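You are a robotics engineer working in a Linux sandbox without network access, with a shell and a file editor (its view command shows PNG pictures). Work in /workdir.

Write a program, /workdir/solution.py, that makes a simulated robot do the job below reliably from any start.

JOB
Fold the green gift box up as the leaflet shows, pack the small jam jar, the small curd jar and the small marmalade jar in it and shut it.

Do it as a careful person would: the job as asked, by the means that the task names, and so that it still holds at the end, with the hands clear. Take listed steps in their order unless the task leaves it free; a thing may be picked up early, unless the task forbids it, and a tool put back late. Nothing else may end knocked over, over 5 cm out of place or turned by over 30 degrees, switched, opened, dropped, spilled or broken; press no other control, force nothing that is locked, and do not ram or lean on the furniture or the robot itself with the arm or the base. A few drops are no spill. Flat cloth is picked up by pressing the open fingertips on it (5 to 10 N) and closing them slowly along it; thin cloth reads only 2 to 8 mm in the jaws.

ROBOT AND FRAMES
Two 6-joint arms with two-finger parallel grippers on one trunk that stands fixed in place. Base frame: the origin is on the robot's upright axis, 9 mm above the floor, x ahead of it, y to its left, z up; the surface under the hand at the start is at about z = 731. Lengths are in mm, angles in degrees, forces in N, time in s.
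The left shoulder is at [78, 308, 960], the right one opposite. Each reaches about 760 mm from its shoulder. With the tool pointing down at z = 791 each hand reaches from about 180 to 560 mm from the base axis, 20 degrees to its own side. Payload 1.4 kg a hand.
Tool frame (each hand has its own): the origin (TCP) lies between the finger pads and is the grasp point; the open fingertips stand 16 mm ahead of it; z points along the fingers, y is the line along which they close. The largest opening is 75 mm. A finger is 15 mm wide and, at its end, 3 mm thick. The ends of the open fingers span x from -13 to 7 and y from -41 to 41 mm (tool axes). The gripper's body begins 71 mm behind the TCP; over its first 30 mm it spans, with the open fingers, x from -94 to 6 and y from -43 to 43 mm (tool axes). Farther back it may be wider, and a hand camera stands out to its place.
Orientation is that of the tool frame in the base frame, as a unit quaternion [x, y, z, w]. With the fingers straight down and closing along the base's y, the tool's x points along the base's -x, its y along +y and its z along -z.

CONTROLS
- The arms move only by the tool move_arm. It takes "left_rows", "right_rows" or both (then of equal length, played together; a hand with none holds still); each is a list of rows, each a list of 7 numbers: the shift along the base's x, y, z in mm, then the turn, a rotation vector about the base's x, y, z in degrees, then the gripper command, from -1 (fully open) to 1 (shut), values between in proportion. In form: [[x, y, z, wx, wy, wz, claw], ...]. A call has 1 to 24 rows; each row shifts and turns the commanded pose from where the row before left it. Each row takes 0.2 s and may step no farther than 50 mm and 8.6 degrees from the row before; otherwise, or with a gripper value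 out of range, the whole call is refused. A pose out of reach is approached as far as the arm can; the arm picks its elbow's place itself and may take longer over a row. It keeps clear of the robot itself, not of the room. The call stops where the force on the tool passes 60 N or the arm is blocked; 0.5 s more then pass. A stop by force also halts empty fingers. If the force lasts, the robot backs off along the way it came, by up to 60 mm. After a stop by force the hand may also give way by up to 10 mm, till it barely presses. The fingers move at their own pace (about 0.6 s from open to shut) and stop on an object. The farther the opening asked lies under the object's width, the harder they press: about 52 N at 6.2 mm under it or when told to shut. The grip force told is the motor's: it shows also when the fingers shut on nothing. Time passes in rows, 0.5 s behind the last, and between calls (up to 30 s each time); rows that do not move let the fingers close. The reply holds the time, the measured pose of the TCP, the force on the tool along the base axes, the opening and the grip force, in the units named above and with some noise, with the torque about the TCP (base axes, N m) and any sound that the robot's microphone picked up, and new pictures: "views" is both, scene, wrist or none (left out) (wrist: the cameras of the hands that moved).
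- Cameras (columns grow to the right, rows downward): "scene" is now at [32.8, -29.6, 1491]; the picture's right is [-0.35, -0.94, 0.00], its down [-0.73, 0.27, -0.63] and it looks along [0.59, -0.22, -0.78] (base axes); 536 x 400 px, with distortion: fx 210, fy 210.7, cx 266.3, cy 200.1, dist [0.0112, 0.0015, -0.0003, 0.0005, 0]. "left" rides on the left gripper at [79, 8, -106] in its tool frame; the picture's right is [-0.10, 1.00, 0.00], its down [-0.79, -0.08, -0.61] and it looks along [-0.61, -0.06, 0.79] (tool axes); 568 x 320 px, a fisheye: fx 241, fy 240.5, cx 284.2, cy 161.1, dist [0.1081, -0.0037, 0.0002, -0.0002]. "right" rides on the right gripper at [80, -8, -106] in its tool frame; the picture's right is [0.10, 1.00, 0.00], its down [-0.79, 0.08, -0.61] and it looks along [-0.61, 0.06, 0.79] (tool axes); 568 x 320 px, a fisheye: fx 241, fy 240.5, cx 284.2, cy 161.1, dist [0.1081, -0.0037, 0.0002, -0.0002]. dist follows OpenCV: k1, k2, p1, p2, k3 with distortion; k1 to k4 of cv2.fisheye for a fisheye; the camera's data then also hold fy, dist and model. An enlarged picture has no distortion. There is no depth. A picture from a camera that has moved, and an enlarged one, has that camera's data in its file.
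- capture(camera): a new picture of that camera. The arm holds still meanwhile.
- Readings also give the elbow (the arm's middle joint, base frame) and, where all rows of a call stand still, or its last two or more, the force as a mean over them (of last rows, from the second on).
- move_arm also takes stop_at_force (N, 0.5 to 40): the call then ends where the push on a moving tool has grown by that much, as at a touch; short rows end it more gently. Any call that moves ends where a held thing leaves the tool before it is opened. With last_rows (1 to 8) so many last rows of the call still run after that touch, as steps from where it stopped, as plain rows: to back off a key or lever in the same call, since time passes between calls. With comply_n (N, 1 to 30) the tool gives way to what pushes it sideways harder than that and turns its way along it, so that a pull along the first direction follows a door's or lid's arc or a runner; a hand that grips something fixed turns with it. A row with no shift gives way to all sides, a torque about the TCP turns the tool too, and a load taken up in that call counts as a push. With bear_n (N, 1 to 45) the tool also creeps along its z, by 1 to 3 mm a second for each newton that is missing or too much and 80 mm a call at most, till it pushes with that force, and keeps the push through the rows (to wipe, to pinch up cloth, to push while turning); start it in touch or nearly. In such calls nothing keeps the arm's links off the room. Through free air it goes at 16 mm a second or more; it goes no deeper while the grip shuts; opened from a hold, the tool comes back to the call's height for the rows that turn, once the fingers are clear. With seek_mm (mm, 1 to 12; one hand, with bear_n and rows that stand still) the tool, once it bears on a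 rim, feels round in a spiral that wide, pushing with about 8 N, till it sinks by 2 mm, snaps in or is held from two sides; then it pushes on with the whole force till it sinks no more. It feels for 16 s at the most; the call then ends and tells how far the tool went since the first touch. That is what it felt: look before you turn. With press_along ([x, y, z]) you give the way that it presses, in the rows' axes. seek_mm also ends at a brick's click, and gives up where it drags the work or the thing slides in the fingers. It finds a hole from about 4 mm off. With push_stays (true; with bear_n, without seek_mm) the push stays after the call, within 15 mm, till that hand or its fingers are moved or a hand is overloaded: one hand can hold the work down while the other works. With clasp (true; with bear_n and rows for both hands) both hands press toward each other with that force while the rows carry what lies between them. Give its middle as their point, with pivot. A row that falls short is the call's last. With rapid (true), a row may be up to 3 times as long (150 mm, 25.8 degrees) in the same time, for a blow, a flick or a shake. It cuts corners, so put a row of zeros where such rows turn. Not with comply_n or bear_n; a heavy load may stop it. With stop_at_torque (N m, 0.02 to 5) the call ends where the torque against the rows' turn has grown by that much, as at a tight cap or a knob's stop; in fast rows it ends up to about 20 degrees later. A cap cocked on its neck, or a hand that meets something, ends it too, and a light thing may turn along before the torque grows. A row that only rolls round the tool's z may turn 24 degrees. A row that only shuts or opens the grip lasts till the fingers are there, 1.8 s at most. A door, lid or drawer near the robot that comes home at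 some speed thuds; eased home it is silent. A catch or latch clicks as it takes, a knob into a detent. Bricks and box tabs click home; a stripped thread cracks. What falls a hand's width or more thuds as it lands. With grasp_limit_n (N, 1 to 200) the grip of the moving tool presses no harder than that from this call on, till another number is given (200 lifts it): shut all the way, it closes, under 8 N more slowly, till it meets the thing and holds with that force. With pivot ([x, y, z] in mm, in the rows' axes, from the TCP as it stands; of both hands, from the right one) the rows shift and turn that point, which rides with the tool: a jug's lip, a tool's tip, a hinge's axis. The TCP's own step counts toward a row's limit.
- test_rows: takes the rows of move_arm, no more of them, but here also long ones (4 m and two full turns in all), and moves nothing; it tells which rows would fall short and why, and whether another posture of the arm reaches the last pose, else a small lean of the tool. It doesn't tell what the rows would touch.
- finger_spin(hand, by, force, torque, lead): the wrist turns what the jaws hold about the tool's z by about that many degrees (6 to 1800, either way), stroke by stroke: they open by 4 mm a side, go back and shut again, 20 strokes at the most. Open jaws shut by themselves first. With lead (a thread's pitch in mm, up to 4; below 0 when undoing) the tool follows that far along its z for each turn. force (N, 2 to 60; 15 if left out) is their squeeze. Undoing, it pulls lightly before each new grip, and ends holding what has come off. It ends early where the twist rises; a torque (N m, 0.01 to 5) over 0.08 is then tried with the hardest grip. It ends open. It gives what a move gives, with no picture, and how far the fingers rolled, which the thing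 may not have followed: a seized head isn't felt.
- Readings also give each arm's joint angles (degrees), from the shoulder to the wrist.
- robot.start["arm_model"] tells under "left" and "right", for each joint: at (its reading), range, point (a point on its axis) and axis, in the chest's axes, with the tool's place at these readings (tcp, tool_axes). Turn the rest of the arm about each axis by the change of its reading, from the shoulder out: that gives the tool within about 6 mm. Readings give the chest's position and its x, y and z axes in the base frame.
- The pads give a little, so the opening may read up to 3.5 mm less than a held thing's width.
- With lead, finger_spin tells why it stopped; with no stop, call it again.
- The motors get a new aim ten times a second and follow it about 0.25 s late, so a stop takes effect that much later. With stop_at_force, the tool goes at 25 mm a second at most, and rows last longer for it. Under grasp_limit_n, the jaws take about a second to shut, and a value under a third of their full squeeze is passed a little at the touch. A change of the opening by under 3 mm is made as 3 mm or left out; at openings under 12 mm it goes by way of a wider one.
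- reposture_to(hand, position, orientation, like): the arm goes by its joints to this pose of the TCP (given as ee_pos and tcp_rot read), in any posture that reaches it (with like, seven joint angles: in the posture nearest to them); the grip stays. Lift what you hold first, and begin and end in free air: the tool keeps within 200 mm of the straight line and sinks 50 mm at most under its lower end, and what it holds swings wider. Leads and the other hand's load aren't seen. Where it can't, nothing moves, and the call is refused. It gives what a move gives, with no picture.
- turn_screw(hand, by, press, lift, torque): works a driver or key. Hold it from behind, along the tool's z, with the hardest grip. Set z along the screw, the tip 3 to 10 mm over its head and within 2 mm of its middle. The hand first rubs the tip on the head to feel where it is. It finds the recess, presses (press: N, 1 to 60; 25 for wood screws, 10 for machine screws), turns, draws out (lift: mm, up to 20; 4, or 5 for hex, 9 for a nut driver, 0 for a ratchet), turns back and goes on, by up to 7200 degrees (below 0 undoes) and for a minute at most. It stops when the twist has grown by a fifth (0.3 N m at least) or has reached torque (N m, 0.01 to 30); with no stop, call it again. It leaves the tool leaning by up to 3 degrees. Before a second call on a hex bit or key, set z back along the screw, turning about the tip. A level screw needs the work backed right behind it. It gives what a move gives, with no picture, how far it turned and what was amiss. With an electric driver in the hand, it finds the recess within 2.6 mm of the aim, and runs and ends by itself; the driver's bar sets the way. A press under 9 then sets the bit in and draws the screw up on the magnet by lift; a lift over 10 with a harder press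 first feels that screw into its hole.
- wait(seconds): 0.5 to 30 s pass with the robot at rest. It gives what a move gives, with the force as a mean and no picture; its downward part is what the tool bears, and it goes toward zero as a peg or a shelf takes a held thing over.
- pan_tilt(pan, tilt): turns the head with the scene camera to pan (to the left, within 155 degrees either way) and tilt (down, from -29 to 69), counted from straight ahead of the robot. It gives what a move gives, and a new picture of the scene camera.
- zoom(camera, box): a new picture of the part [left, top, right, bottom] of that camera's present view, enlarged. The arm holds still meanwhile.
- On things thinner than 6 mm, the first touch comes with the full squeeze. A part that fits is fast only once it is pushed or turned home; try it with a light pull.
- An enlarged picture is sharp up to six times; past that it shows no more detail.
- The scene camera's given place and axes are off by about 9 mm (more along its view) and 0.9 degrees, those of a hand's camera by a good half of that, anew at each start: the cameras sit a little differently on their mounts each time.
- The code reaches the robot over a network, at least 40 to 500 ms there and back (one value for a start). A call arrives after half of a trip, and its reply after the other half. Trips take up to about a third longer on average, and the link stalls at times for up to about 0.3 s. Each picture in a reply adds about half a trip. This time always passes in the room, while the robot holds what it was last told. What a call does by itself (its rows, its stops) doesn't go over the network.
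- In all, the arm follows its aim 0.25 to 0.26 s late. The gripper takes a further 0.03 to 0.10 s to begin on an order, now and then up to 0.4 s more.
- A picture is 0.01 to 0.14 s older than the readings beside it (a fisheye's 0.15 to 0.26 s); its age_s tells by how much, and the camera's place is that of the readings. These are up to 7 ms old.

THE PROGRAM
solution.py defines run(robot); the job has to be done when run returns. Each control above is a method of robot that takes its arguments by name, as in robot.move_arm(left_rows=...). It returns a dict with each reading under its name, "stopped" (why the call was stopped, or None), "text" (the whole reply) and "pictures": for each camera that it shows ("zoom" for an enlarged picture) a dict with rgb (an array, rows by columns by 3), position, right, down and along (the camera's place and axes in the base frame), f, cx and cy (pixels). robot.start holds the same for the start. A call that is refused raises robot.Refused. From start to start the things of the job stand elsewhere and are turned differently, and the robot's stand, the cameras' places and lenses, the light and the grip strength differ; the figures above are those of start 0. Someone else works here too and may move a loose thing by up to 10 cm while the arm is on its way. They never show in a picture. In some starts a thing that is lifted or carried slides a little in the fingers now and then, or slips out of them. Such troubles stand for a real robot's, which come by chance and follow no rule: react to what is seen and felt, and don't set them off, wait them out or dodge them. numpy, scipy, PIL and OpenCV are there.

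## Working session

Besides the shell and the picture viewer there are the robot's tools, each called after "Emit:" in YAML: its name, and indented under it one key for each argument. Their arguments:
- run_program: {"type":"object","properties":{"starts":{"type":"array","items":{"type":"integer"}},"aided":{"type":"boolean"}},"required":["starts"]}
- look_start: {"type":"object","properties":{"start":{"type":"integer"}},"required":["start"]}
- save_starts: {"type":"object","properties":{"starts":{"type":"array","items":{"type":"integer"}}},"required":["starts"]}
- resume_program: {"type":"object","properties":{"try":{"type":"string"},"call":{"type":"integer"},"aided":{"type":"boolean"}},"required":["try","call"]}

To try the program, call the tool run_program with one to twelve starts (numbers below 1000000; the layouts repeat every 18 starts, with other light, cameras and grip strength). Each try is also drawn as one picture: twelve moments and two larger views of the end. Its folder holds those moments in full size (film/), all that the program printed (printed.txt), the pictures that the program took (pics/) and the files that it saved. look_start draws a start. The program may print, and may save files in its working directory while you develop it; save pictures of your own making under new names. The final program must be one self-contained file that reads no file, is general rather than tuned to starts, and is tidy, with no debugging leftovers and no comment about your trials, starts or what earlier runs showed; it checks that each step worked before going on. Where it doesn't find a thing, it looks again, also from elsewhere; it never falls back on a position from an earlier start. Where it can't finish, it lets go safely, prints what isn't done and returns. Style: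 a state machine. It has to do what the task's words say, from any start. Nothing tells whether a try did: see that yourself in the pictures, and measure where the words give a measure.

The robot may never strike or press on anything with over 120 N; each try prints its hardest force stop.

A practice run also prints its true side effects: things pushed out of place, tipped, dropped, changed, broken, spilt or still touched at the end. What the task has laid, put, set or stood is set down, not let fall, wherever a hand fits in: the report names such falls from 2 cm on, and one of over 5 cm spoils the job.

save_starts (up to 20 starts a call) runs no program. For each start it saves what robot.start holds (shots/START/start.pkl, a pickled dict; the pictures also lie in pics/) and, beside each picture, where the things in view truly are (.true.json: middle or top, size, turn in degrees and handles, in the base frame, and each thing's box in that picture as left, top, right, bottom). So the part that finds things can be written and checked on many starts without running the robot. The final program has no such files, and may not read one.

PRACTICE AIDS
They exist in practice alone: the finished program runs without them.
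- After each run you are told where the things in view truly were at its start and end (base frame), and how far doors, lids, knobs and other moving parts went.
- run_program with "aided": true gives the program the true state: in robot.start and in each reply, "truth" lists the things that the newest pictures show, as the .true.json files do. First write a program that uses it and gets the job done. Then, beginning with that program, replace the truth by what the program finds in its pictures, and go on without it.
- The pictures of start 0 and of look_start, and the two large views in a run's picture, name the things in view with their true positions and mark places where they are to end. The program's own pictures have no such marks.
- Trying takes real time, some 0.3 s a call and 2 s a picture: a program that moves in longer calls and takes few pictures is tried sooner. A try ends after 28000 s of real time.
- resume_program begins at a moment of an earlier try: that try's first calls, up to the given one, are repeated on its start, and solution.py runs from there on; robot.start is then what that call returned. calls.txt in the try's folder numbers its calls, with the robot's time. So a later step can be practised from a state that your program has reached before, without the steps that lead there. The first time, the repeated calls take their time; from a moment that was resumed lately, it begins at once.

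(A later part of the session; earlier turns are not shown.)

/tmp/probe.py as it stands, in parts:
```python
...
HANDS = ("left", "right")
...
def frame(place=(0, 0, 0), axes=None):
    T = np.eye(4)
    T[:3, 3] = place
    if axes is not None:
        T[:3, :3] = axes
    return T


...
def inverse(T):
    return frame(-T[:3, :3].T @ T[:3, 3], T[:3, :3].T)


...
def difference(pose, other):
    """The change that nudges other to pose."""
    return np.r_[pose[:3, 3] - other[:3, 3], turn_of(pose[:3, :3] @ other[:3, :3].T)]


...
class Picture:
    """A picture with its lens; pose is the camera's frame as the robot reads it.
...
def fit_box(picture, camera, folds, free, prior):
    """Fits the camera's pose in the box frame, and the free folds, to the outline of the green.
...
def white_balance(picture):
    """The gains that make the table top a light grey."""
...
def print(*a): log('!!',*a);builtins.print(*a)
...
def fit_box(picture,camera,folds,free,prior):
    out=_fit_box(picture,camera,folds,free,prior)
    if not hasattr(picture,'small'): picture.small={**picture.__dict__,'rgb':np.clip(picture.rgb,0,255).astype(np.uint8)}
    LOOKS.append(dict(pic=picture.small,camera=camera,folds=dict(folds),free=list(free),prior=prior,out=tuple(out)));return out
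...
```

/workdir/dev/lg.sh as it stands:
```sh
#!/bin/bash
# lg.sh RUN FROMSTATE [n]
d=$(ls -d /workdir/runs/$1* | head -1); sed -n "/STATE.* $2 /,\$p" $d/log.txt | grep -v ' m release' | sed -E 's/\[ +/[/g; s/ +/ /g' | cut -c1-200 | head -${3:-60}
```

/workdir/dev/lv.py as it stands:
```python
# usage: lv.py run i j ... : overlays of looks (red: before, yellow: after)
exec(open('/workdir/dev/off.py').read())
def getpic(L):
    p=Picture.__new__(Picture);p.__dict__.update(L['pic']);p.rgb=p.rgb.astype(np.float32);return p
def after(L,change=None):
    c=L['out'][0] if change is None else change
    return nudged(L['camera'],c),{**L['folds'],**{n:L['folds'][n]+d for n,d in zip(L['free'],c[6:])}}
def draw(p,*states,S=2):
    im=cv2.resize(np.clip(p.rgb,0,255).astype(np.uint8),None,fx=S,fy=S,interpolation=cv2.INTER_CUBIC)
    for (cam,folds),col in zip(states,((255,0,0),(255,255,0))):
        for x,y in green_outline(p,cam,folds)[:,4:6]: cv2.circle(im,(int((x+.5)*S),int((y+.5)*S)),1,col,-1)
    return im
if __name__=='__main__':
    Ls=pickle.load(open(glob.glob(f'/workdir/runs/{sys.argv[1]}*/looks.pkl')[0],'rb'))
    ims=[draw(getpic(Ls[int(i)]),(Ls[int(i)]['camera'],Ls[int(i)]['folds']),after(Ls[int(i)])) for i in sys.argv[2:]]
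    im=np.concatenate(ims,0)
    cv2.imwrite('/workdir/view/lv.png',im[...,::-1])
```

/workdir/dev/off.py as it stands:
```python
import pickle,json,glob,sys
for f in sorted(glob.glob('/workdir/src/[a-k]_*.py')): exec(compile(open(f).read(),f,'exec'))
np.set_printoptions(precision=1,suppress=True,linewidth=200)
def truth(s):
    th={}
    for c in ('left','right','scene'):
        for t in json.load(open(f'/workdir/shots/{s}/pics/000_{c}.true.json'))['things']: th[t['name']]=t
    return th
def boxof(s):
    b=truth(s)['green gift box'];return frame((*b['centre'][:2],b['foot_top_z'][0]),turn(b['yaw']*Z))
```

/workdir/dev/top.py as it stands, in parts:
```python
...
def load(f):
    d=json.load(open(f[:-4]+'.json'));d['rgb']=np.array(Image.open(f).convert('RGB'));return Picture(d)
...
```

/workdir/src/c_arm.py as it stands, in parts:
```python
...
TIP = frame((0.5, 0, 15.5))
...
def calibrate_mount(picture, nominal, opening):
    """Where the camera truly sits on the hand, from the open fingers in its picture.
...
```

```bash
cd /workdir; for s in 0 7; do echo == $s; grep plan runs/110_start$s/log.txt; dev/lg.sh 110_start$s PLACE 200 | head -42; done
```

```text
== 0
  plan [395.   0.] -175 [420.   0.] -90 table 295 -6 [-705.  540.] [ 442. -314.   92.]
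STATE 36 PLACE box 461 -156 -66 jam[653, 282, 751] cur[411, 420, 751] mar[583, -428, 751]
 37 m slide_blank L[-151 -67 69] lag[-1 0 1] F[0 0 0] w0.0 R[154 69 74] lag[-2 -2 -2] F[0 0 -1] w0.0
 38 look slide_blank l #3 338/379 err[-4.8 -2. ] -0.0
 39 look slide_blank r #4 252/275 err[-2.7 -2.3] 0.1
 40 m slide_blank L[-153 -68 11] lag[1 1 1] F[0 -1 -1] w0.0 R[151 67 14] lag[1 0 0] F[0 0 -1] w0.0
 41 m slide_blank L[-157 -68 0] lag[5 1 0] F[1 -1 -4] w0.0 R[150 63 0] lag[2 4 1] F[0 1 -4] w0.0
 42 m slide_blank L[-142 -55 0] lag[0 -2 -1] F[3 1 -3] w0.0 R[137 56 0] lag[5 1 0] F[-3 -3 -5] w0.0
 44 m slide_blank L[-206 128 0] lag[-6 -9 2] F[1 0 -1] w0.0 R[-62 -143 0] lag[8 0 0] F[-3 0 -3] w0.0
 45 m slide_blank L[-233 102 -1] lag[20 16 3] F[-1 -2 -4] w0.0 R[-50 -143 0] lag[-4 0 1] F[2 0 -2] w0.0
 46 m slide_blank L[-235 104 78] lag[3 -1 1] F[0 0 1] w0.0 R[-52 -142 81] lag[2 -1 -1] F[0 0 1] w0.0
 47 look slide_blank l #5 261/273 err[-5.4 -0.4] -0.6
 48 look slide_blank r #6 385/397 err[-4.2 -1.1] -0.4
 49 m slide_blank L[-152 -69 69] lag[0 2 1] F[0 0 1] w0.0 R[130 123 71] lag[0 0 -1] F[0 -1 -1] w0.0
 50 look slide_blank l #7 227/251 err[-3.8 -0.7] -0.4
 51 look slide_blank r #8 350/364 err[-3.8 -1. ] -0.3
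 52 m slide_blank L[-153 -68 12] lag[1 1 0] F[0 0 -1] w0.0 R[131 122 13] lag[-1 1 -1] F[0 -1 -2] w0.0
 53 m slide_blank L[-151 -70 -2] lag[-1 3 2] F[0 0 -3] w0.0 R[130 123 -2] lag[0 0 2] F[0 0 -3] w0.0
 54 m slide_blank L[-142 -54 -2] lag[0 -3 -1] F[2 3 -3] w0.0 R[99 118 -2] lag[7 0 0] F[-3 -1 -3] w0.0
 55 m slide_blank L[-158 -27 -1] lag[-3 -4 -1] F[0 2 -3] w0.0 R[124 57 -2] lag[4 8 0] F[0 -2 -2] w0.0
 56 m slide_blank L[-163 -34 -2] lag[3 3 0] F[-1 -2 -3] w0.0 R[131 69 -3] lag[-3 -3 1] F[1 2 -2] w0.0
 57 m slide_blank L[-163 -34 79] lag[-1 0 0] F[0 0 1] w0.0 R[129 67 78] lag[1 1 -1] F[0 0 1] w0.0
 58 look slide_blank l #9 208/223 err[-3.3 -1. ] 0.2
 59 look slide_blank r #10 378/388 err[-3.4 -0.9] 0.2
 60 m slide_blank L[-151 -67 72] lag[-1 0 -2] F[0 0 -1] w0.0 R[94 219 71] lag[-1 0 -1] F[0 -1 0] w0.0
 61 look slide_blank l #11 201/216 err[-3.4 -0.9] 0.2
 62 look slide_blank r #12 285/292 err[-3.7 -1.5] 0.2
 63 m slide_blank L[-152 -68 12] lag[0 1 0] F[0 0 -1] w0.0 R[93 219 12] lag[0 0 0] F[0 0 -2] w0.0
 64 m slide_blank L[-150 -71 -3] lag[-2 4 3] F[0 0 -3] w0.0 R[93 219 -2] lag[0 0 2] F[0 0 -3] w0.0
 65 m slide_blank L[-143 -59 -2] lag[1 2 -1] F[2 4 -4] w0.0 R[79 208 -2] lag[3 3 0] F[-3 -2 -3] w0.0
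 66 m slide_blank L[-136 -44 -2] lag[-4 -10 0] F[1 2 -4] w0.0 R[128 185 -1] lag[-18 4 -1] F[2 -3 -4] w0.0
 67 m slide_blank L[-143 -63 -3] lag[3 9 0] F[0 -2 -4] w0.0 R[101 191 -2] lag[9 -1 0] F[-2 0 -1] w0.0
 68 m slide_blank L[-142 -64 76] lag[-1 1 1] F[0 0 1] w0.0 R[101 190 79] lag[-1 1 -1] F[0 0 1] w0.0
 69 look slide_blank l #13 212/230 err[-4.3 -0.8] 0.6
 70 look slide_blank r #14 311/312 err[-4.2 -0.9] 0.7
 71 m slide_blank L[-153 -68 71] lag[1 1 -1] F[0 0 0] w0.0 R[94 220 71] lag[-1 -1 -1] F[0 0 -1] w0.0
 72 look slide_blank l #15 189/205 err[-4. -0.9] 0.7
 73 look slide_blank r #16 295/304 err[-4.1 -1.2] 0.6
 74 m slide_blank L[-152 -68 11] lag[0 1 1] F[0 0 -1] w0.0 R[94 220 12] lag[-1 -1 0] F[0 0 -1] w0.0
 75 m slide_blank L[-150 -70 -3] lag[-2 3 3] F[0 0 -3] w0.0 R[93 219 -2] lag[0 0 2] F[0 0 -3] w0.0
 76 m slide_blank L[-143 -58 -2] lag[1 1 0] F[2 4 -5] w0.0 R[77 210 -2] lag[5 1 0] F[-2 -2 -3] w0.0
 77 m slide_blank L[-162 -40 -1] lag[10 -7 -1] F[-1 2 -2] w0.0 R[113 193 -1] lag[-18 6 0] F[3 -2 -3] w0.0
 78 m slide_blank L[-133 -63 -2] lag[-19 16 0] F[2 -1 -5] w0.0 R[93 201 -2] lag[2 -2 0] F[-3 0 -1] w0.0
== 7
  plan [455.   0.] -172 [450.   0.] -87 table 355 14 [-645.  605.] [ 471. -283.  124.]
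STATE 23 PLACE box 507 76 138 jam[387, 382, 764] cur[610, 376, 764] mar[641, -303, 764]
 24 m slide_blank L[152 -68 71] lag[0 1 -1] F[0 0 -1] w0.0 R[-130 123 72] lag[0 0 -1] F[0 0 -1] w0.0
 25 look slide_blank l #3 314/356 err[6.5 0.7] 0.5
 26 look slide_blank r #4 174/177 err[6.1 -0.3] 0.6
 27 m slide_blank L[154 -67 11] lag[-2 0 1] F[0 0 -1] w0.0 R[-130 123 12] lag[0 0 1] F[0 0 -1] w0.0
 28 m slide_blank L[154 -65 -1] lag[-2 -2 1] F[0 0 -4] w0.0 R[-129 128 0] lag[-1 -5 1] F[0 -1 -4] w0.0
 29 m slide_blank L[137 -55 -1] lag[5 -2 0] F[-2 2 -3] w0.0 R[-103 117 0] lag[-3 1 0] F[4 -1 -4] w0.0
 30 m slide_blank L[170 36 1] lag[9 7 -4] F[1 5 -6] w0.0 R[-108 144 -1] lag[0 -3 -2] F[2 3 -5] w0.0
 31 m slide_blank L[173 37 1] lag[7 6 -4] F[4 4 -6] w0.0 R[-107 140 0] lag[-1 1 -2] F[0 -2 -4] w0.0
 32 m slide_blank L[173 36 80] lag[0 1 0] F[0 0 2] w0.0 R[-107 142 79] lag[0 -1 1] F[0 0 2] w0.0
 33 look slide_blank l #5 307/362 err[5.5 -0.9] 0.2
 34 look slide_blank r #6 183/200 err[6.1 -0.3] 0.2
 35 m slide_blank L[-1 -124 70] lag[1 1 0] F[0 0 0] w0.0 R[-93 220 70] lag[0 -1 0] F[0 0 0] w0.0
 36 look slide_blank l #7 264/270 err[5.8 0.1] 0.4
 37 look slide_blank r #8 207/211 err[5.7 -0.2] 0.4
 38 m slide_blank L[0 -123 12] lag[0 0 1] F[0 0 -1] w0.0 R[-92 221 11] lag[-1 -2 1] F[0 0 -1] w0.0
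 39 m slide_blank L[3 -123 0] lag[-3 0 1] F[0 0 -4] w0.0 R[-92 222 -2] lag[-1 -3 2] F[0 0 -4] w0.0
 40 m slide_blank L[0 -109 0] lag[0 1 0] F[-1 4 -4] w0.0 R[-80 209 -1] lag[-2 2 0] F[2 -3 -4] w0.0
 41 m slide_blank L[24 -78 0] lag[9 7 -4] F[2 4 -4] w0.0 R[-143 200 -1] lag[-27 -11 -3] F[-4 -2 -4] w0.0
 42 m slide_blank L[27 -77 -1] lag[7 7 -3] F[4 4 -4] w0.0 R[-148 198 -1] lag[-22 -10 -3] F[-6 -2 -4] w0.0
 43 m slide_blank L[27 -77 79] lag[0 0 1] F[0 0 1] w0.0 R[-148 199 78] lag[-1 0 0] F[0 0 1] w0.0
 44 look slide_blank l #9 246/252 err[4.4 -2.8] 0.7
 45 look slide_blank r #10 230/242 err[5. -2.2] 0.8
 46 m slide_blank L[0 -123 72] lag[0 0 -2] F[0 0 -1] w0.0 R[-93 220 69] lag[0 -1 1] F[0 0 0] w0.0
 47 look slide_blank l #11 268/273 err[5.1 -0.9] 0.9
 48 look slide_blank r #12 221/227 err[5.2 -0.8] 0.9
 49 m slide_blank L[0 -123 11] lag[0 0 1] F[0 0 -1] w0.0 R[-93 221 11] lag[0 -2 1] F[0 0 -1] w0.0
 50 m slide_blank L[2 -123 -1] lag[-2 0 1] F[0 0 -4] w0.0 R[-91 222 -1] lag[-2 -3 1] F[0 0 -4] w0.0
 51 m slide_blank L[0 -107 -1] lag[0 -1 0] F[0 4 -4] w0.0 R[-79 209 -1] lag[-3 2 0] F[2 -3 -3] w0.0
 52 m slide_blank L[9 -94 -1] lag[4 1 -3] F[2 4 -4] w0.0 R[-123 202 0] lag[-26 -7 -3] F[-4 -2 -4] w0.0
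 53 m slide_blank L[10 -95 -1] lag[2 2 -3] F[3 1 -4] w0.0 R[-132 200 -1] lag[-17 -6 -3] F[-5 -1 -4] w0.0
 54 m slide_blank L[11 -96 77] lag[-1 2 2] F[0 0 2] w0.0 R[-133 199 78] lag[1 1 1] F[-1 0 1] w0.0
 55 look slide_blank l #13 246/249 err[3.7 -2.2] 1.1
 56 look slide_blank r #14 223/235 err[4.6 -1.6] 1.2
 57 m slide_blank L[0 -122 69] lag[0 -1 1] F[0 0 0] w0.0 R[-93 218 69] lag[0 1 1] F[0 0 1] w0.0
 58 look slide_blank l #15 249/254 err[5.2 -0.2] 1.3
 59 look slide_blank r #16 224/230 err[5.3 -0.2] 1.3
 60 m slide_blank L[0 -123 11] lag[0 0 1] F[0 0 -1] w0.0 R[-90 219 12] lag[-3 0 0] F[0 0 -1] w0.0
 61 m slide_blank L[2 -123 -1] lag[-2 0 1] F[0 0 -4] w0.0 R[-91 221 -1] lag[-2 -2 1] F[0 0 -4] w0.0
 62 m slide_blank L[-1 -107 0] lag[1 -1 0] F[-1 4 -4] w0.0 R[-80 208 -1] lag[-2 3 -1] F[3 -3 -3] w0.0
 63 m slide_blank L[4 -100 -1] lag[1 0 -2] F[1 3 -4] w0.0 R[-118 201 -1] lag[-20 -5 -3] F[-3 -1 -4] w0.0
 64 m slide_blank L[4 -102 -1] lag[1 2 -2] F[1 0 -4] w0.0 R[-132 198 -1] lag[-7 -2 -2] F[-4 -1 -3] w0.0
```

```bash
cd /workdir && for s in 14; do echo == $s; grep plan runs/110_start$s/log.txt; dev/lg.sh 110_start$s PLACE 400 | grep -E 'STATE|!!|L\[[-0-9]+ [-0-9]+ -?[0-9]\]' | cut -c1-150| sed 's/m slide_blank//; s/w0.0//g' | head -44; done; echo == 11; grep plan runs/110_start11/log.txt; dev/lg.sh 110_start11 CLEAR 200 | grep -v -E 'm (take_jar|set_down|move_jar|jars_on)' | cut -c1-170 | sed 's/w0.0//g'| head -40
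```

```text
== 14
  plan [415.  15.] -175 [420.   0.] -90 table 320 12 [-520.  725.] [474. -54. 349.]
STATE 24 PLACE box 444 165 -86 jam[482, 490, 760] cur[364, 499, 760] mar[653, -261, 760]
 30  L[-152 64 0] lag[0 3 0] F[0 0 -4]  R[153 -67 -1] lag[-1 0 1] F[0 0 -4] 
 31  L[-138 55 0] lag[-4 2 0] F[3 -2 -3]  R[143 -57 1] lag[-1 0 -1] F[-3 3 -3] 
 32  L[-111 78 0] lag[4 -1 -3] F[3 0 -4]  R[147 -85 0] lag[0 -8 -4] F[-1 -3 -5] 
 33  L[-110 78 -1] lag[2 0 -3] F[4 0 -4]  R[147 -95 0] lag[0 2 -4] F[-1 -4 -5] 
 41  L[-152 -69 0] lag[0 2 0] F[0 0 -5]  R[157 64 0] lag[-5 3 1] F[-1 1 -5] 
 42  L[-136 -46 0] lag[-6 -11 0] F[1 1 -2]  R[144 57 1] lag[-2 0 -1] F[-5 -1 -5] 
 43  L[-83 44 -1] lag[7 -3 -2] F[4 1 -3]  R[211 -46 0] lag[3 -12 -3] F[0 -4 -5] 
 44  L[-76 42 0] lag[1 -1 -2] F[5 -2 -4]  R[219 -60 -1] lag[-4 3 -3] F[1 -4 -5] 
 52  L[-151 -69 -1] lag[-1 2 1] F[0 0 -4]  R[97 219 -1] lag[-4 0 1] F[0 0 -4] 
 53  L[-140 -55 -1] lag[-2 -2 0] F[2 3 -4]  R[94 215 0] lag[-12 -4 0] F[-5 -2 -4] 
 54  L[-120 30 0] lag[10 17 -4] F[3 5 -5]  R[204 181 -2] lag[10 -8 -4] F[3 -2 -5] 
 55  L[-118 35 0] lag[7 12 -5] F[3 5 -5]  R[212 176 -2] lag[3 -3 -4] F[4 -3 -5] 
 65  L[-149 -68 -1] lag[-3 1 2] F[0 0 -3]  R[95 220 -1] lag[-2 -1 1] F[0 0 -4] 
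 66  L[-143 -57 0] lag[1 0 -1] F[2 4 -4]  R[90 214 -1] lag[-8 -3 0] F[-4 -3 -3] 
 67  L[-134 -50 0] lag[6 2 -2] F[4 3 -5]  R[117 201 -1] lag[0 0 -2] F[4 -2 -4] 
 68  L[-133 -51 -1] lag[5 3 -2] F[5 2 -5]  R[115 202 -1] lag[3 -1 -1] F[0 -1 -3] 
 76  L[-149 -70 -1] lag[-3 3 2] F[0 0 -4]  R[94 218 -1] lag[-1 1 1] F[0 0 -4] 
 77  L[-145 -65 -1] lag[3 8 0] F[2 4 -4]  R[72 206 -1] lag[10 5 -1] F[-2 -1 -3] 
 78  L[-142 -57 -1] lag[3 12 -2] F[2 5 -4]  R[108 203 -1] lag[-1 0 -1] F[4 -1 -5] 
 79  L[-140 -51 -1] lag[2 6 -2] F[2 5 -4]  R[105 204 -1] lag[2 -1 -1] F[-1 0 -3] 
 87  L[-150 -70 -1] lag[-2 3 2] F[0 0 -4]  R[94 220 -1] lag[-1 -1 1] F[0 0 -4] 
 88  L[-146 -65 -1] lag[4 8 0] F[2 4 -4]  R[81 208 -1] lag[1 3 -1] F[-3 -2 -3] 
 89  L[-146 -60 -1] lag[0 18 -2] F[0 6 -5]  R[101 206 -1] lag[0 0 -2] F[4 -1 -5] 
 90  L[-146 -60 0] lag[0 18 -2] F[1 6 -5]  R[98 205 -1] lag[3 0 -2] F[0 0 -3] 
!! Trying to slide the blank within reach: the blank doesn't slide to its place.
STATE 101 PLACE box 415 25 -155 jam[482, 490, 760] cur[364, 499, 760] mar[653, -261, 760]
 109  L[-148 -69 0] lag[-4 2 1] F[0 0 -4]  R[95 219 -2] lag[-2 0 2] F[0 0 -4] 
 110  L[-144 -64 -1] lag[2 7 0] F[2 4 -4]  R[89 215 -1] lag[-7 -4 -1] F[-4 -3 -3] 
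 111  L[-142 -55 0] lag[2 12 -1] F[1 6 -4]  R[103 207 -1] lag[5 -3 -2] F[4 -3 -4] 
 112  L[-142 -55 0] lag[2 12 -1] F[1 6 -4]  R[103 207 -1] lag[5 -3 -2] F[4 -3 -4] 
 120  L[-150 -69 -1] lag[-2 2 1] F[0 1 -4]  R[95 219 -1] lag[-2 0 1] F[0 0 -3] 
 121  L[-145 -61 -1] lag[3 4 0] F[2 4 -5]  R[73 209 0] lag[9 2 -1] F[-2 -2 -3] 
 122  L[-142 -52 -1] lag[2 8 -1] F[2 5 -4]  R[110 202 -1] lag[-3 1 -2] F[4 -1 -5] 
 123  L[-142 -49 0] lag[1 5 -2] F[1 5 -4]  R[105 203 -2] lag[2 0 -2] F[-2 1 -3] 
 132  L[-151 -68 -2] lag[-1 1 2] F[0 0 -4]  R[93 219 -1] lag[0 0 1] F[0 0 -4] 
 133  L[-140 -55 -1] lag[-2 -2 -1] F[2 3 -4]  R[82 212 0] lag[0 -1 -1] F[-3 -2 -3] 
 134  L[-142 -53 -1] lag[-4 12 -2] F[-2 5 -4]  R[105 206 -1] lag[-5 1 -1] F[4 -2 -4] 
 135  L[-143 -52 0] lag[-4 10 -2] F[-2 5 -4]  R[89 207 -1] lag[10 -1 -2] F[-2 0 -2] 
 143  L[-151 -70 -1] lag[-1 3 1] F[0 0 -4]  R[95 221 -1] lag[-2 -2 1] F[0 0 -4] 
 144  L[-147 -65 -1] lag[5 8 0] F[2 4 -4]  R[82 210 -1] lag[0 1 0] F[-3 -2 -3] 
 145  L[-147 -64 -1] lag[0 22 -1] F[0 7 -5]  R[100 206 -1] lag[-1 0 -1] F[4 -1 -4] 
 146  L[-146 -53 0] lag[-1 11 -1] F[0 6 -4]  R[98 207 -1] lag[1 -1 -2] F[-1 0 -3] 
 156  L[-150 -70 -1] lag[-2 3 2] F[0 0 -4]  R[94 220 -2] lag[-1 -1 2] F[0 0 -4] 
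== 11
  plan [395.   0.] -175 [420. -15.] -90 table 195 12 [-510.  720.] [457. -25. 384.]
  plan [395.   0.] -175 [420. -15.] -90 table 195 12 [-510.  720.] [457. -25. 384.]
STATE 7 CLEAR box 405 220 92 jam[177, 507, 751] cur[273, 519, 751] mar[306, 60, 751]
 plan [395. 0.] -175 [420. -15.] -90 table 195 12 [-510. 720.] [457. -25. 384.]
!! Trying to stand the jars aside: a jar isn't in view.
STATE 33 CLEAR box 406 221 92 jam[177, 507, 751] cur[273, 519, 751] mar[387, 505, 751]
 plan [395. 0.] -175 [420. -15.] -90 table 195 12 [-510. 720.] [457. -25. 384.]
 34 m find_box_again L[212 147 240] lag[0 2 0] F[1 0 -1] w67.1 R[-668 173 240] lag[1 1 0] F[0 0 -2] w74.9
 36 look find_box_again s #3 462/484 err[-0.4 11.2] -0.3
STATE 40 PLACE box 406 221 92 jam[177, 507, 751] cur[273, 519, 751] mar[387, 505, 751]
 41 m slide_blank L[153 68 69] lag[-1 -1 1] F[0 0 -1]  R[-151 -66 74] lag[-1 -1 -2] F[0 0 -1] 
 42 look slide_blank l #4 324/338 err[-2.6 10.4] -0.3
 43 look slide_blank r #5 164/202 err[-8.4 -9.1] 1.2
 44 m slide_blank L[151 67 13] lag[1 0 -1] F[0 0 -3]  R[-153 -67 14] lag[1 0 0] F[0 0 -1] 
 45 m slide_blank L[152 67 2] lag[0 0 -2] F[0 0 -7]  R[-156 -62 2] lag[4 -5 0] F[1 -1 -5] 
 46 m slide_blank L[134 42 3] lag[8 15 -1] F[0 -1 -3]  R[-135 -50 2] lag[-7 -7 0] F[3 1 -4] 
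 47 m slide_blank L[94 83 3] lag[4 17 -3] F[-2 2 -6]  R[-142 -61 1] lag[-1 -27 0] F[1 -5 -6] 
 48 m slide_blank L[99 109 3] lag[-1 -8 -3] F[1 4 -6]  R[-151 -107 2] lag[7 19 -1] F[0 -1 -1] 
 49 m slide_blank L[98 106 83] lag[1 3 0] F[0 0 1]  R[-154 -109 79] lag[3 3 3] F[-1 0 2] 
 50 look slide_blank l #7 350/364 err[-15.1 6.4] -0.1
 51 look slide_blank r #8 100/101 err[-14.4 4.9] 0.1
 52 m slide_blank L[153 -68 70] lag[-1 1 0] F[0 0 -1]  R[-130 123 69] lag[0 0 3] F[0 0 1] 
 53 look slide_blank l #9 205/216 err[1.6 9.2] 0.2
 54 look slide_blank r #11 321/329 err[-23.6 6.2] 0.6
 55 m slide_blank L[151 -66 10] lag[1 -1 2] F[0 0 -1]  R[-130 124 14] lag[0 -1 0] F[0 0 0] 
 56 m slide_blank L[152 -65 2] lag[0 -2 -2] F[0 0 -5]  R[-131 122 0] lag[1 1 2] F[0 1 -3] 
 57 m slide_blank L[136 -51 2] lag[6 -6 0] F[-2 2 -3]  R[-101 121 -1] lag[-5 -3 1] F[3 0 -2] 
 59 m slide_blank L[-66 92 4] lag[14 8 -4] F[-2 2 -6]  R[-316 -26 -2] lag[-5 -14 -2] F[-2 -2 -3] 
 60 m slide_blank L[-49 105 4] lag[-3 -5 -4] F[3 3 -6]  R[-322 -35 -2] lag[1 -4 -2] F[-1 -4 -3] 
 61 m slide_blank L[-48 103 84] lag[0 1 0] F[0 0 2]  R[-322 -36 78] lag[0 1 0] F[0 0 1] 
 62 LOST slide_blank #13 [(10, 380), (15, 450)] box 350 153 119 
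!! Trying to slide the blank within reach: the box doesn't look as it should.
STATE 70 PLACE box 350 153 119 jam[177, 507, 751] cur[273, 519, 751] mar[387, 505, 751]
 71 m find_box_again L[244 -321 239] lag[1 1 1] F[0 0 0] w14.0 R[-29 518 238] lag[1 -1 2] F[0 0 2] w14.0
 73 look find_box_again s #15 444/469 err[2.7 8.5] 0.3
 74 m slide_blank L[0 -124 68] lag[0 1 2] F[0 0 0]  R[-127 121 71] lag[-3 2 -1] F[0 0 -1] 
 75 look slide_blank l #16 224/224 err[2.6 8.4] 0.3
 76 look slide_blank r #17 214/226 err[-16.6 7.5] 0.9
 77 m slide_blank L[0 -124 11] lag[0 1 1] F[0 0 -1]  R[-130 125 13] lag[0 -2 -1] F[0 0 -2] 
 78 m slide_blank L[2 -122 1] lag[-2 -1 -1] F[0 0 -5]  R[-133 129 -1] lag[3 -6 1] F[1 0 -4] 
 79 m slide_blank L[-2 -93 2] lag[2 -15 -1] F[0 3 -4]  R[-107 122 -1] lag[1 -4 0] F[4 -2 -3] 
 81 m slide_blank L[-77 9 2] lag[17 -6 -6] F[0 2 -5]  R[-301 19 -4] lag[-8 -18 -2] F[-2 -2 -3] 
```

```bash
cd /workdir && cat > /tmp/t.py <<'E'
exec(open('/workdir/dev/off.py').read())
for s in range(36):
    st=pickle.load(open(f'/workdir/shots/{s}/start.pkl','rb'));o=[]
    for h in HANDS:
        d=st['pictures'][h];p=Picture(d,white_balance(Picture(d)))
        rd=frame(st[h+'_ee_pos'],Rotation.from_quat(st[h+'_tcp_rot']).as_matrix())@TIP;n=inverse(rd)@p.pose
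        m,sh=calibrate_mount(p,n,st[h+'_grip_width']);o.append(f'{sh:.2f} {difference(m,n)[:3]}')
    print(s,*o,end=' || ' if s%2==0 else '\n')
E
python3 /tmp/t.py; python3 - <<'E'
import cv2,numpy as np
cv2.imwrite('/workdir/view/m.png',np.hstack([cv2.imread(f'/workdir/shots/11/pics/000_{c}.png') for c in ('left','right')]))
E
```

```text
0 0.97 [-0.3  5.   1.1] 1.00 [-0.9 -1.2 -2.4] || 1 1.00 [-2.1 -2.8  4.2] 0.98 [-4.6 -0.6 -2. ]
2 1.00 [ 3.2  3.1 -0.9] 1.00 [-3.4 -0.5  3.8] || 3 1.00 [-1.8  4.3  0.7] 0.98 [ 5.4 -0.3 -5.5]
4 1.00 [-7.4 -1.5  1.6] 0.98 [-0.6 -5.7  4.1] || 5 0.98 [ 0.1  4.3 -6.6] 1.00 [-5.4  4.   6.5]
6 1.00 [-4.7  1.   3.3] 0.98 [2.5 1.  1.5] || 7 1.00 [ 6.3  2.3 -3.9] 0.98 [-4.7  0.5  5.7]
8 0.94 [ 5.8 -0.5  0.4] 0.98 [ 2.4  1.7 -2.4] || 9 0.98 [ 1.  -1.2  0.1] 1.00 [ 0.4 -1.5 -2.4]
10 1.00 [ 0.8 -1.7 -1.5] 0.98 [-2.6  0.8  0.9] || 11 0.95 [-2.2 -2.5  2.7] 1.00 [ 7.5 -5.1 -3.7]
12 1.00 [ 6.2 -1.5 -4.2] 1.00 [-0.2 -3.6 -0.9] || 13 0.97 [-2.6  1.8  6.3] 0.98 [2.6 6.2 1.4]
14 1.00 [ 2.5 -1.7  0.2] 1.00 [ 5.1  6.4 -4.9] || 15 1.00 [ 3.4 -1.2 -1.8] 0.98 [-0.1  2.8 -2. ]
16 0.98 [-4.9 -4.1  2.6] 1.00 [-1.6 -2.2 -0.5] || 17 1.00 [ 0.1 -2.8 -0.4] 0.98 [-10.9  -0.2   9. ]
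18 1.00 [-4.1  0.2  5.6] 1.00 [ 2.2  4.1 -3.5] || 19 1.00 [ 9.2  2.7 -5.1] 1.00 [ 4.2 -3.1 -8.3]
20 1.00 [ 2.4 -1.1 -1.2] 1.00 [ 2.2  1.8 -1.4] || 21 1.00 [5.1 0.6 1.1] 1.00 [ 0.3 -2.9  1.4]
22 1.00 [ 4.2  5.3 -4.2] 1.00 [-2.3 -4.4 -5.8] || 23 1.00 [-5.5  5.   8. ] 0.98 [5.2 2.1 3.3]
24 0.98 [0.4 0.1 3.7] 0.98 [-7.3  1.9 -1.6] || 25 1.00 [ 2.3 -1.7  0.7] 1.00 [2.8 0.4 0.2]
26 0.95 [ 3.7 -0.5  8.8] 1.00 [ 3.6  2.1 -6.5] || 27 0.97 [-0.4  6.9 -3.1] 0.97 [ 3.4  0.5 -5.4]
28 0.95 [  8.9  -6.8 -13.4] 0.98 [ 0.1 -0.6  2.8] || 29 0.98 [12.5  3.7 -8.4] 1.00 [-0.3  6.3 -1.8]
30 1.00 [ 2.4  2.5 -0.9] 1.00 [ 3.7  3.4 -7.8] || 31 0.95 [ 3.6 -2.6  3.1] 0.98 [0.6 0.1 5.5]
32 1.00 [12.8  6.  -6.2] 1.00 [-3.4  6.5  8. ] || 33 1.00 [  5.9  -4.4 -11.7] 1.00 [ 6.5  1.6 -7.2]
34 0.98 [-2.7 -0.  -0. ] 1.00 [3.2 2.2 1. ] || 35 1.00 [ 8.   7.2 -8.4] 0.98 [ 0.5 -1.6 -7.7]
```

View /workdir/view/m.png

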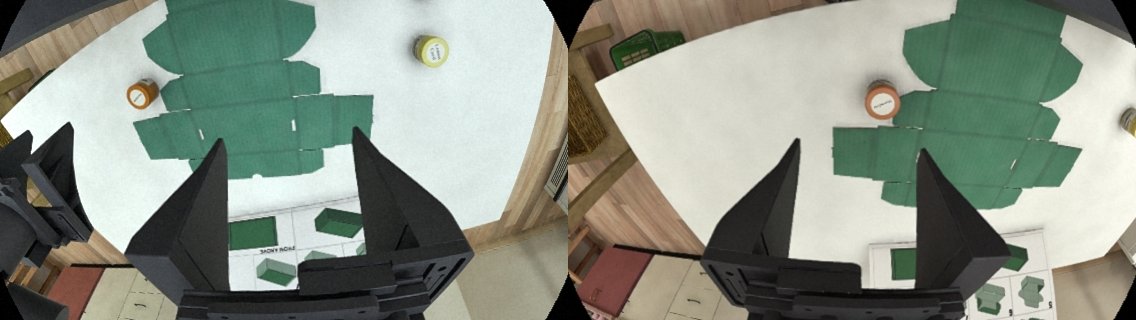

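```bash
cd /workdir && head -12 runs/110_start11/log.txt | cut -c1-150; python3 dev/lv.py 110_start11 2 5 8 11 && python3 - <<'E'
import cv2,numpy as np
a=cv2.imread('/workdir/view/lv.png');h=a.shape[0]//2;cv2.imwrite('/workdir/view/lv.png',cv2.resize(np.hstack([a[:h],a[h:]]),None,fx=.7,fy=.7,interpolation=cv2.INTER_AREA))
E
```

```text
STATE 0 SURVEY box 405 220 92 
   2 m find_box_again L[-199  441  240] lag[-1 -1  0] F[0 0 0] w74.9 R[-202 -440  240] lag[2 0 0] F[0 0 0] w74.9
  4 look find_box_again s #0 451/482 err[ 2.8 13.4] -0.3
  5 look survey l #1 401/410 err[0.9 9.3] -0.3
  6 look survey r #2 199/266 err[ 0.3 11.9] -0.4
STATE 7 CLEAR box 405 220 92  jam[177, 507, 751] cur[273, 519, 751] mar[306, 60, 751]
  plan [395.   0.] -175 [420. -15.] -90 table 195 12 [-510.  720.] [457. -25. 384.]
   8 m jars_on_table L[212 149 240] lag[0 0 0] F[0 0 0] w74.9 R[-667  175  240] lag[ 0 -1  0] F[0 0 0] w74.9
   12 m take_jar L[-153  109   77] lag[-2 -4  1] F[ 0  0 -1] w74.9
   14 m take_jar L[-166  109   55] lag[ 1  1 -2] F[ 0  0 -3] w74.9
   15 m take_jar L[-166  111   53] lag[0 0 0] F[ 0  0 -3] w74.9
   16 m take_jar L[-167  110   19] lag[2 1 0] F[ 0  0 -2] w74.9
```

View /workdir/view/lv.png

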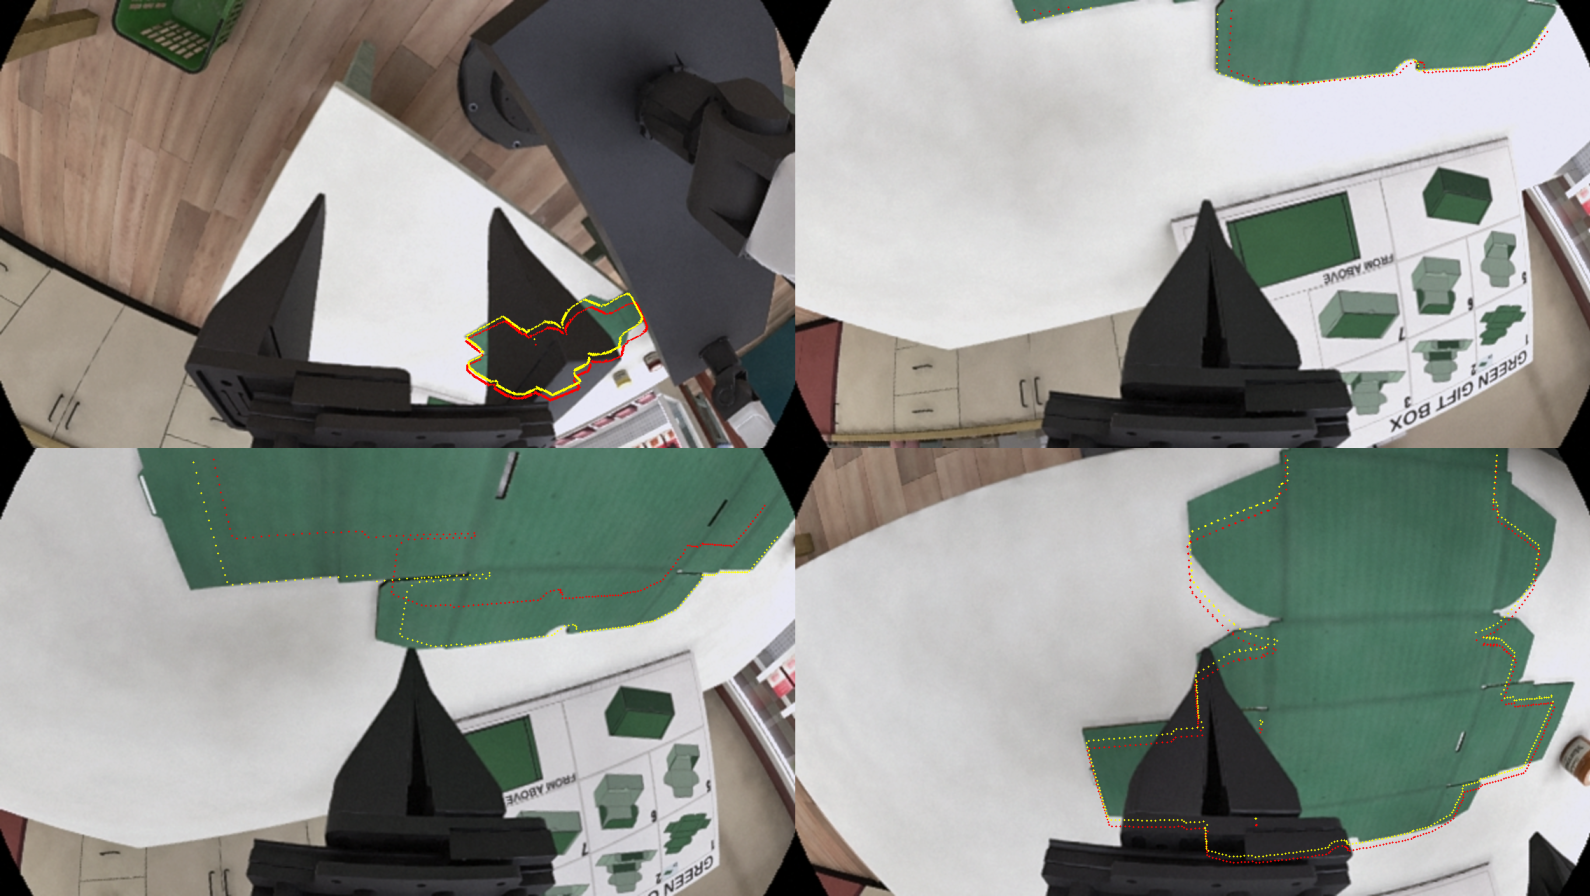

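```bash
cd /workdir && cat > /tmp/t.py <<'E'
__name__='x'
exec(open('/workdir/dev/lv.py').read())
for s in eval(sys.argv[1]):
    Ls=pickle.load(open(f'/workdir/runs/110_start{s}/looks.pkl','rb'));n=0
    for i,L in enumerate(Ls):
        sh=L['out'][2]/(L['out'][3]+10)
        if sh<0.85:
            n+=1;c=L['camera'][:3,3];J=np.zeros((len(L['prior']),3));J[0,0]=J[1,1]=10;J[:6,2]=-c[1]*.087,c[0]*.087,0,0,0,5
            f=fit_box(getpic(L),L['camera'],L['folds'],L['free'],L['prior']+J@J.T)
            if f.share>sh+.03: print(s,i,f'{sh:.2f} -> {f.share:.2f}',(f.change-L['out'][0])[:6])
    print(s,n,'of',len(Ls))
E
python3 /tmp/t.py 11,12,13 & python3 /tmp/t.py 6,4; wait
```

```text
11 5 0.41 -> 0.77 [18.3 -3.5 -3.9 -0.1  0.4 -0.7]
11 9 0.36 -> 0.91 [-0.6  9.3  4.1 -1.1 -0.2  0.5]
11 11 0.19 -> 0.95 [  3.4 -18.6  -8.    0.4   0.9  -0.9]
11 17 0.39 -> 0.91 [ -0.3 -13.   -3.1   0.7   0.   -0.6]
11 19 0.01 -> 0.06 [-24.6  38.4   0.5   0.1   0.1  -4.6]
11 10 of 21
12 28 0.56 -> 0.74 [-3.8 -6.4  0.2  0.1  0.1 -1. ]
12 56 0.14 -> 0.42 [-10.2  37.6  -0.    0.    0.1  -5.1]
12 57 0.08 -> 0.29 [-25.5  38.1  -0.    0.1  -0.   -3.8]
12 63 0.35 -> 0.47 [-7.4 15.1 -0.   0.   0.1 -4.7]
12 64 0.28 -> 0.33 [-7.1 17.3 -0.1  0.   0.  -5.1]
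12 24 of 68
13 27 of 67
6 57 0.79 -> 0.84 [ 1.2  0.3  0.4 -0.   0.   0.1]
6 68 0.61 -> 0.65 [ 0.3  0.3  0.1 -0.   0.   0.1]
6 80 0.73 -> 0.76 [-0.2 -0.3  0.  -0.   0.  -0.2]
6 81 0.84 -> 0.88 [-0.9  1.2  0.4 -0.1 -0.1 -0.2]
6 85 0.22 -> 0.62 [ 0.1 -6.7  0.   0.   0.1  3.3]
6 87 0.49 -> 0.69 [1.7 3.4 0.3 0.1 0.1 0.2]
6 88 0.48 -> 0.65 [1.4 3.1 0.4 0.1 0.1 0.1]
6 89 0.58 -> 0.64 [0.2 0.  0.  0.1 0.  0.1]
6 91 0.12 -> 0.45 [ 38.4 -14.3  -0.1  -0.   -0.1  -1. ]
6 45 of 93
4 62 0.62 -> 0.69 [ 0.2  0.5 -0.  -0.  -0.   0.1]
4 47 of 112
```

```bash
cd /workdir && for s in 12 13; do echo == $s; dev/lg.sh 110_start$s LEFT_ROLL 30 | cut -c1-190 | sed 's/w0.0//g' | awk '/^!!/{print; n++} !/^!!/{if(n<1||/STATE|LOST/)print}'; done
```

```text
== 12
STATE 263 LEFT_ROLL box 410 3 -90 rfe=90 front=87 ro=37 rbe=86 lo=37 lfe=90 lbe=80
 264 m hold_back_ear R[89 18 106] lag[3 0 -1] F[0 0 -1] w32.4
 265 look hold_back_ear r #54 347/378 err[6.5 0.7] -0.2 front=88/87 back=62/64 rbe=86/86
 266 m hold_back_ear R[90 40 40] lag[2 -1 -1] F[0 0 -1] w32.4
 267 m hold_back_ear R[91 40 39] lag[1 -2 1] F[0 0 -1] w32.4
 268 m hold_back_ear R[92 39 37] lag[0 0 3] F[0 0 0] w2.0
 269 m hold_back_ear R[93 19 24] lag[-2 6 8] F[0 -3 -16] w2.0
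 270 m roll_side L[-233 3 127] lag[1 1 1] F[1 1 0] w45.2
 271 m roll_side L[-189 2 40] lag[0 2 2] F[1 1 -1] w45.2
 272 look roll_side l #55 198/226 err[4.2 -0. ] -0.7 front=88/87 back=85/87 lo=36/36 lt=2/1 li=0/1
 ! 273 stopped in row 24 (left hand): the held thing left the tool; the commanded pose is now the measured one
 274 m roll_side L[-78 22 28] lag[-1 -18 -17] F[2 0 -11] w33.9 R[93 18 25] lag[-3 7 7] F[-1 -3 -18] w2.0
 275 m roll_side L[-79 25 29] lag[-11 -21 -15] F[0 -1 -3] w33.5 R[93 18 25] lag[-3 7 6] F[0 -2 -18] w2.0
 276 m roll_side L[-90 23 26] lag[0 -19 -14] F[-5 0 -15] w33.5 R[98 19 25] lag[-7 6 7] F[3 -3 -18] w2.0
 277 m roll_side L[-90 25 26] lag[-4 -21 -21] F[-5 1 -15] w33.5 R[98 19 25] lag[-8 6 7] F[3 -3 -18] w2.0
 278 m roll_side L[-93 -9 67] lag[3 13 23] F[-1 -1 11] w33.5 R[69 8 27] lag[21 17 5] F[4 0 -18] w2.7
 279 LOST roll_side #56 [(36, 239), (21, 265), (108, 247)] box 378 17 -80 t12 rbe=100 lbe=89 li=54 lt=91 lo=88 ro=36 rfe=90 lfe=89 lw=58 back=85
!! Trying to roll the left side wall in: the box doesn't look as it should.
STATE 287 LEFT_ROLL box 415 31 -105 rbe=76 rfe=90 ro=36 li=36 lid=-36 lfe=89 back=80 front=87
== 13
STATE 284 LEFT_ROLL box 404 2 -89 rfe=90 lt=5 front=84 rbe=89 ro=36 lo=35 lfe=90 lbe=81
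 285 m hold_back_ear R[91 19 104] lag[-1 -2 0] F[0 0 0] w30.4
 286 look hold_back_ear r #52 338/378 err[-8.2 1.2] -0.1 front=84/84 back=64/66 rbe=88/89
 287 m hold_back_ear R[91 39 41] lag[0 -2 -1] F[0 0 -1] w30.4
 288 m hold_back_ear R[91 41 40] lag[0 -3 0] F[0 0 -1] w30.4
 289 m hold_back_ear R[93 34 34] lag[-2 3 5] F[0 0 0] w30.4
 290 m hold_back_ear R[90 38 39] lag[1 0 0] F[0 0 1] w30.4
 291 m hold_back_ear R[90 38 39] lag[1 -1 0] F[0 0 0] w2.1
 292 m hold_back_ear R[92 17 25] lag[-2 8 7] F[1 -2 -17] w2.1
 293 m roll_side L[-232 5 127] lag[0 -1 2] F[-1 -1 1] w45.6
 294 m roll_side L[-191 4 46] lag[2 0 -4] F[4 2 -2] w45.6
 295 look roll_side l #53 143/185 err[-7.2 -1.2] 0.1 front=84/84 back=87/89 lo=36/36 lt=4/5 li=2/2
 297 m roll_side L[-79 -7 5] lag[-1 11 6] F[0 1 -4] w31.7 R[90 14 23] lag[0 11 9] F[0 -2 -17] w2.1
 298 m roll_side L[-89 0 9] lag[-1 4 5] F[-1 -1 3] w8.6 R[92 15 24] lag[-2 10 8] F[1 -2 -17] w2.1
 299 m roll_side L[-93 -3 4] lag[3 7 8] F[-8 0 -6] w8.8 R[95 13 22] lag[-5 12 10] F[4 -2 -17] w2.1
 300 m roll_side L[-97 -3 3] lag[3 7 2] F[-6 1 -8] w18.9 R[95 13 22] lag[-5 12 10] F[4 -2 -17] w2.1
 301 m roll_side L[-91 3 90] lag[1 1 0] F[0 0 1] w30.4 R[92 13 23] lag[-1 12 9] F[1 -2 -17] w2.1
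 302 look roll_side l #54 187/227 err[-6.5 2.4] 0.3 lo=51/51 lt=46/38 li=60/66
!! Trying to roll the left side wall in: the left outer panel stands at 51 degrees.
STATE 310 LEFT_ROLL box 404 -2 -89 rfe=90 rbe=89 ro=35 lid=-34 li=66 front=84 back=84
```

```bash
cd /workdir && grep -E '^ *(273|274) ' runs/110_start12/calls.txt | cut -c1-400; python3 dev/lv.py 110_start13 53 54; cp view/lv.png /tmp/a.png; python3 dev/lv.py 110_start12 55 56;  python3 - <<'E'
import cv2,numpy as np
a=cv2.imread('/tmp/a.png');b=cv2.imread('/workdir/view/lv.png');cv2.imwrite('/workdir/view/lv.png',cv2.resize(np.hstack([a,b]),None,fx=.7,fy=.7,interpolation=cv2.INTER_AREA))
E
for s in 3 4 6 15 16 17; do dev/lg.sh 110_start$s LEFT_ROLL 60 | grep -A2 'look roll_side.*[rl]o=3' | grep -v -E 'look|^--' | cut -c1-110; done
```

```text
273 496.6 s move_arm
274 498.5 s move_arm
 324 m roll_side L[-84 -7 5] lag[5 11 6] F[1 1 -4] w32.3 R[92 21 30] lag[-2 4 2] F[-1 -2 -20] w2.2
 325 m roll_side L[-90 0 8] lag[0 4 6] F[-1 -1 4] w8.6 R[93 21 30] lag[-3 4 2] F[0 -2 -20] w2.2
 352 m roll_side R[81 -3 6] lag[-2 7 6] F[-1 1 -4] w32.0 L[-48 -53 37] lag[3 2 3] F[0 0 -13] w2.6
 353 m roll_side R[91 0 7] lag[-1 4 7] F[0 0 3] w9.3 L[-49 -54 37] lag[4 2 3] F[0 0 -13] w2.6
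 274 m roll_side L[-78 -4 5] lag[-1 8 6] F[0 1 -3] w32.0 R[91 18 26] lag[0 7 6] F[0 -3 -18] w2.0
 275 m roll_side L[-91 -1 8] lag[1 5 6] F[0 0 3] w8.8 R[91 18 26] lag[-1 8 6] F[0 -3 -18] w2.4
 302 m roll_side R[81 -7 5] lag[-2 11 6] F[0 1 -4] w31.2 L[-47 -53 37] lag[2 2 2] F[0 0 -13] w2.4
 303 m roll_side R[91 -5 7] lag[-1 9 7] F[1 0 3] w8.8 L[-48 -54 37] lag[3 2 3] F[0 0 -13] w2.4
 316 m roll_side L[-78 -2 7] lag[-1 6 4] F[0 1 -4] w33.0 R[89 18 27] lag[1 7 5] F[0 -2 -18] w2.1
 317 m roll_side L[-88 6 10] lag[-2 -2 4] F[-1 -1 4] w9.6 R[91 18 27] lag[-1 7 5] F[0 -2 -18] w2.1
 344 m roll_side R[86 -7 6] lag[-7 11 6] F[-1 1 -5] w31.8 L[-48 -55 37] lag[3 3 2] F[0 0 -13] w2.4
 345 m roll_side R[91 -4 7] lag[-1 8 7] F[1 0 3] w9.3 L[-49 -55 37] lag[4 4 3] F[0 0 -14] w2.4
 262 m roll_side L[-78 -4 6] lag[-1 8 5] F[0 0 -3] w31.2 R[90 22 29] lag[0 3 3] F[-1 -3 -18] w2.0
 263 m roll_side L[-90 2 10] lag[0 2 4] F[0 0 3] w8.8 R[91 22 28] lag[-1 3 3] F[0 -3 -18] w2.0
 287 m roll_side R[80 -3 6] lag[-1 7 5] F[0 0 -4] w32.0 L[-48 -54 37] lag[3 3 3] F[0 0 -13] w2.4
 288 m roll_side R[91 0 7] lag[-1 4 7] F[1 0 4] w8.8 L[-49 -54 37] lag[4 3 3] F[0 0 -13] w2.4
 290 m roll_side L[-77 1 11] lag[-2 3 0] F[0 1 -6] w32.4 R[90 19 27] lag[0 6 4] F[0 -2 -18] w2.2
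 291 m roll_side L[-85 7 13] lag[-5 -3 1] F[-1 -1 2] w10.3 R[92 18 28] lag[-2 7 4] F[0 -2 -19] w2.2
 317 m roll_side R[81 -7 6] lag[-2 11 5] F[-1 1 -4] w31.4 L[-47 -54 38] lag[2 3 2] F[1 0 -14] w2.4
 318 m roll_side R[91 -4 7] lag[-1 8 6] F[0 0 3] w9.4 L[-48 -54 38] lag[3 3 2] F[0 0 -14] w2.4
 294 m roll_side L[-69 -1 8] lag[-10 5 3] F[-1 1 -4] w31.5 R[93 18 26] lag[-2 7 6] F[0 -2 -18] w2.1
 295 m roll_side L[-81 9 11] lag[-9 -5 3] F[-2 -2 4] w10.1 R[94 16 26] lag[-4 9 6] F[0 -2 -18] w2.1
 322 m roll_side R[78 -6 6] lag[1 10 5] F[0 1 -4] w32.2 L[-49 -58 36] lag[4 6 4] F[0 0 -13] w2.5
 323 m roll_side R[89 -4 8] lag[1 8 6] F[1 0 3] w8.5 L[-49 -58 35] lag[4 7 4] F[-1 0 -13] w2.5
```

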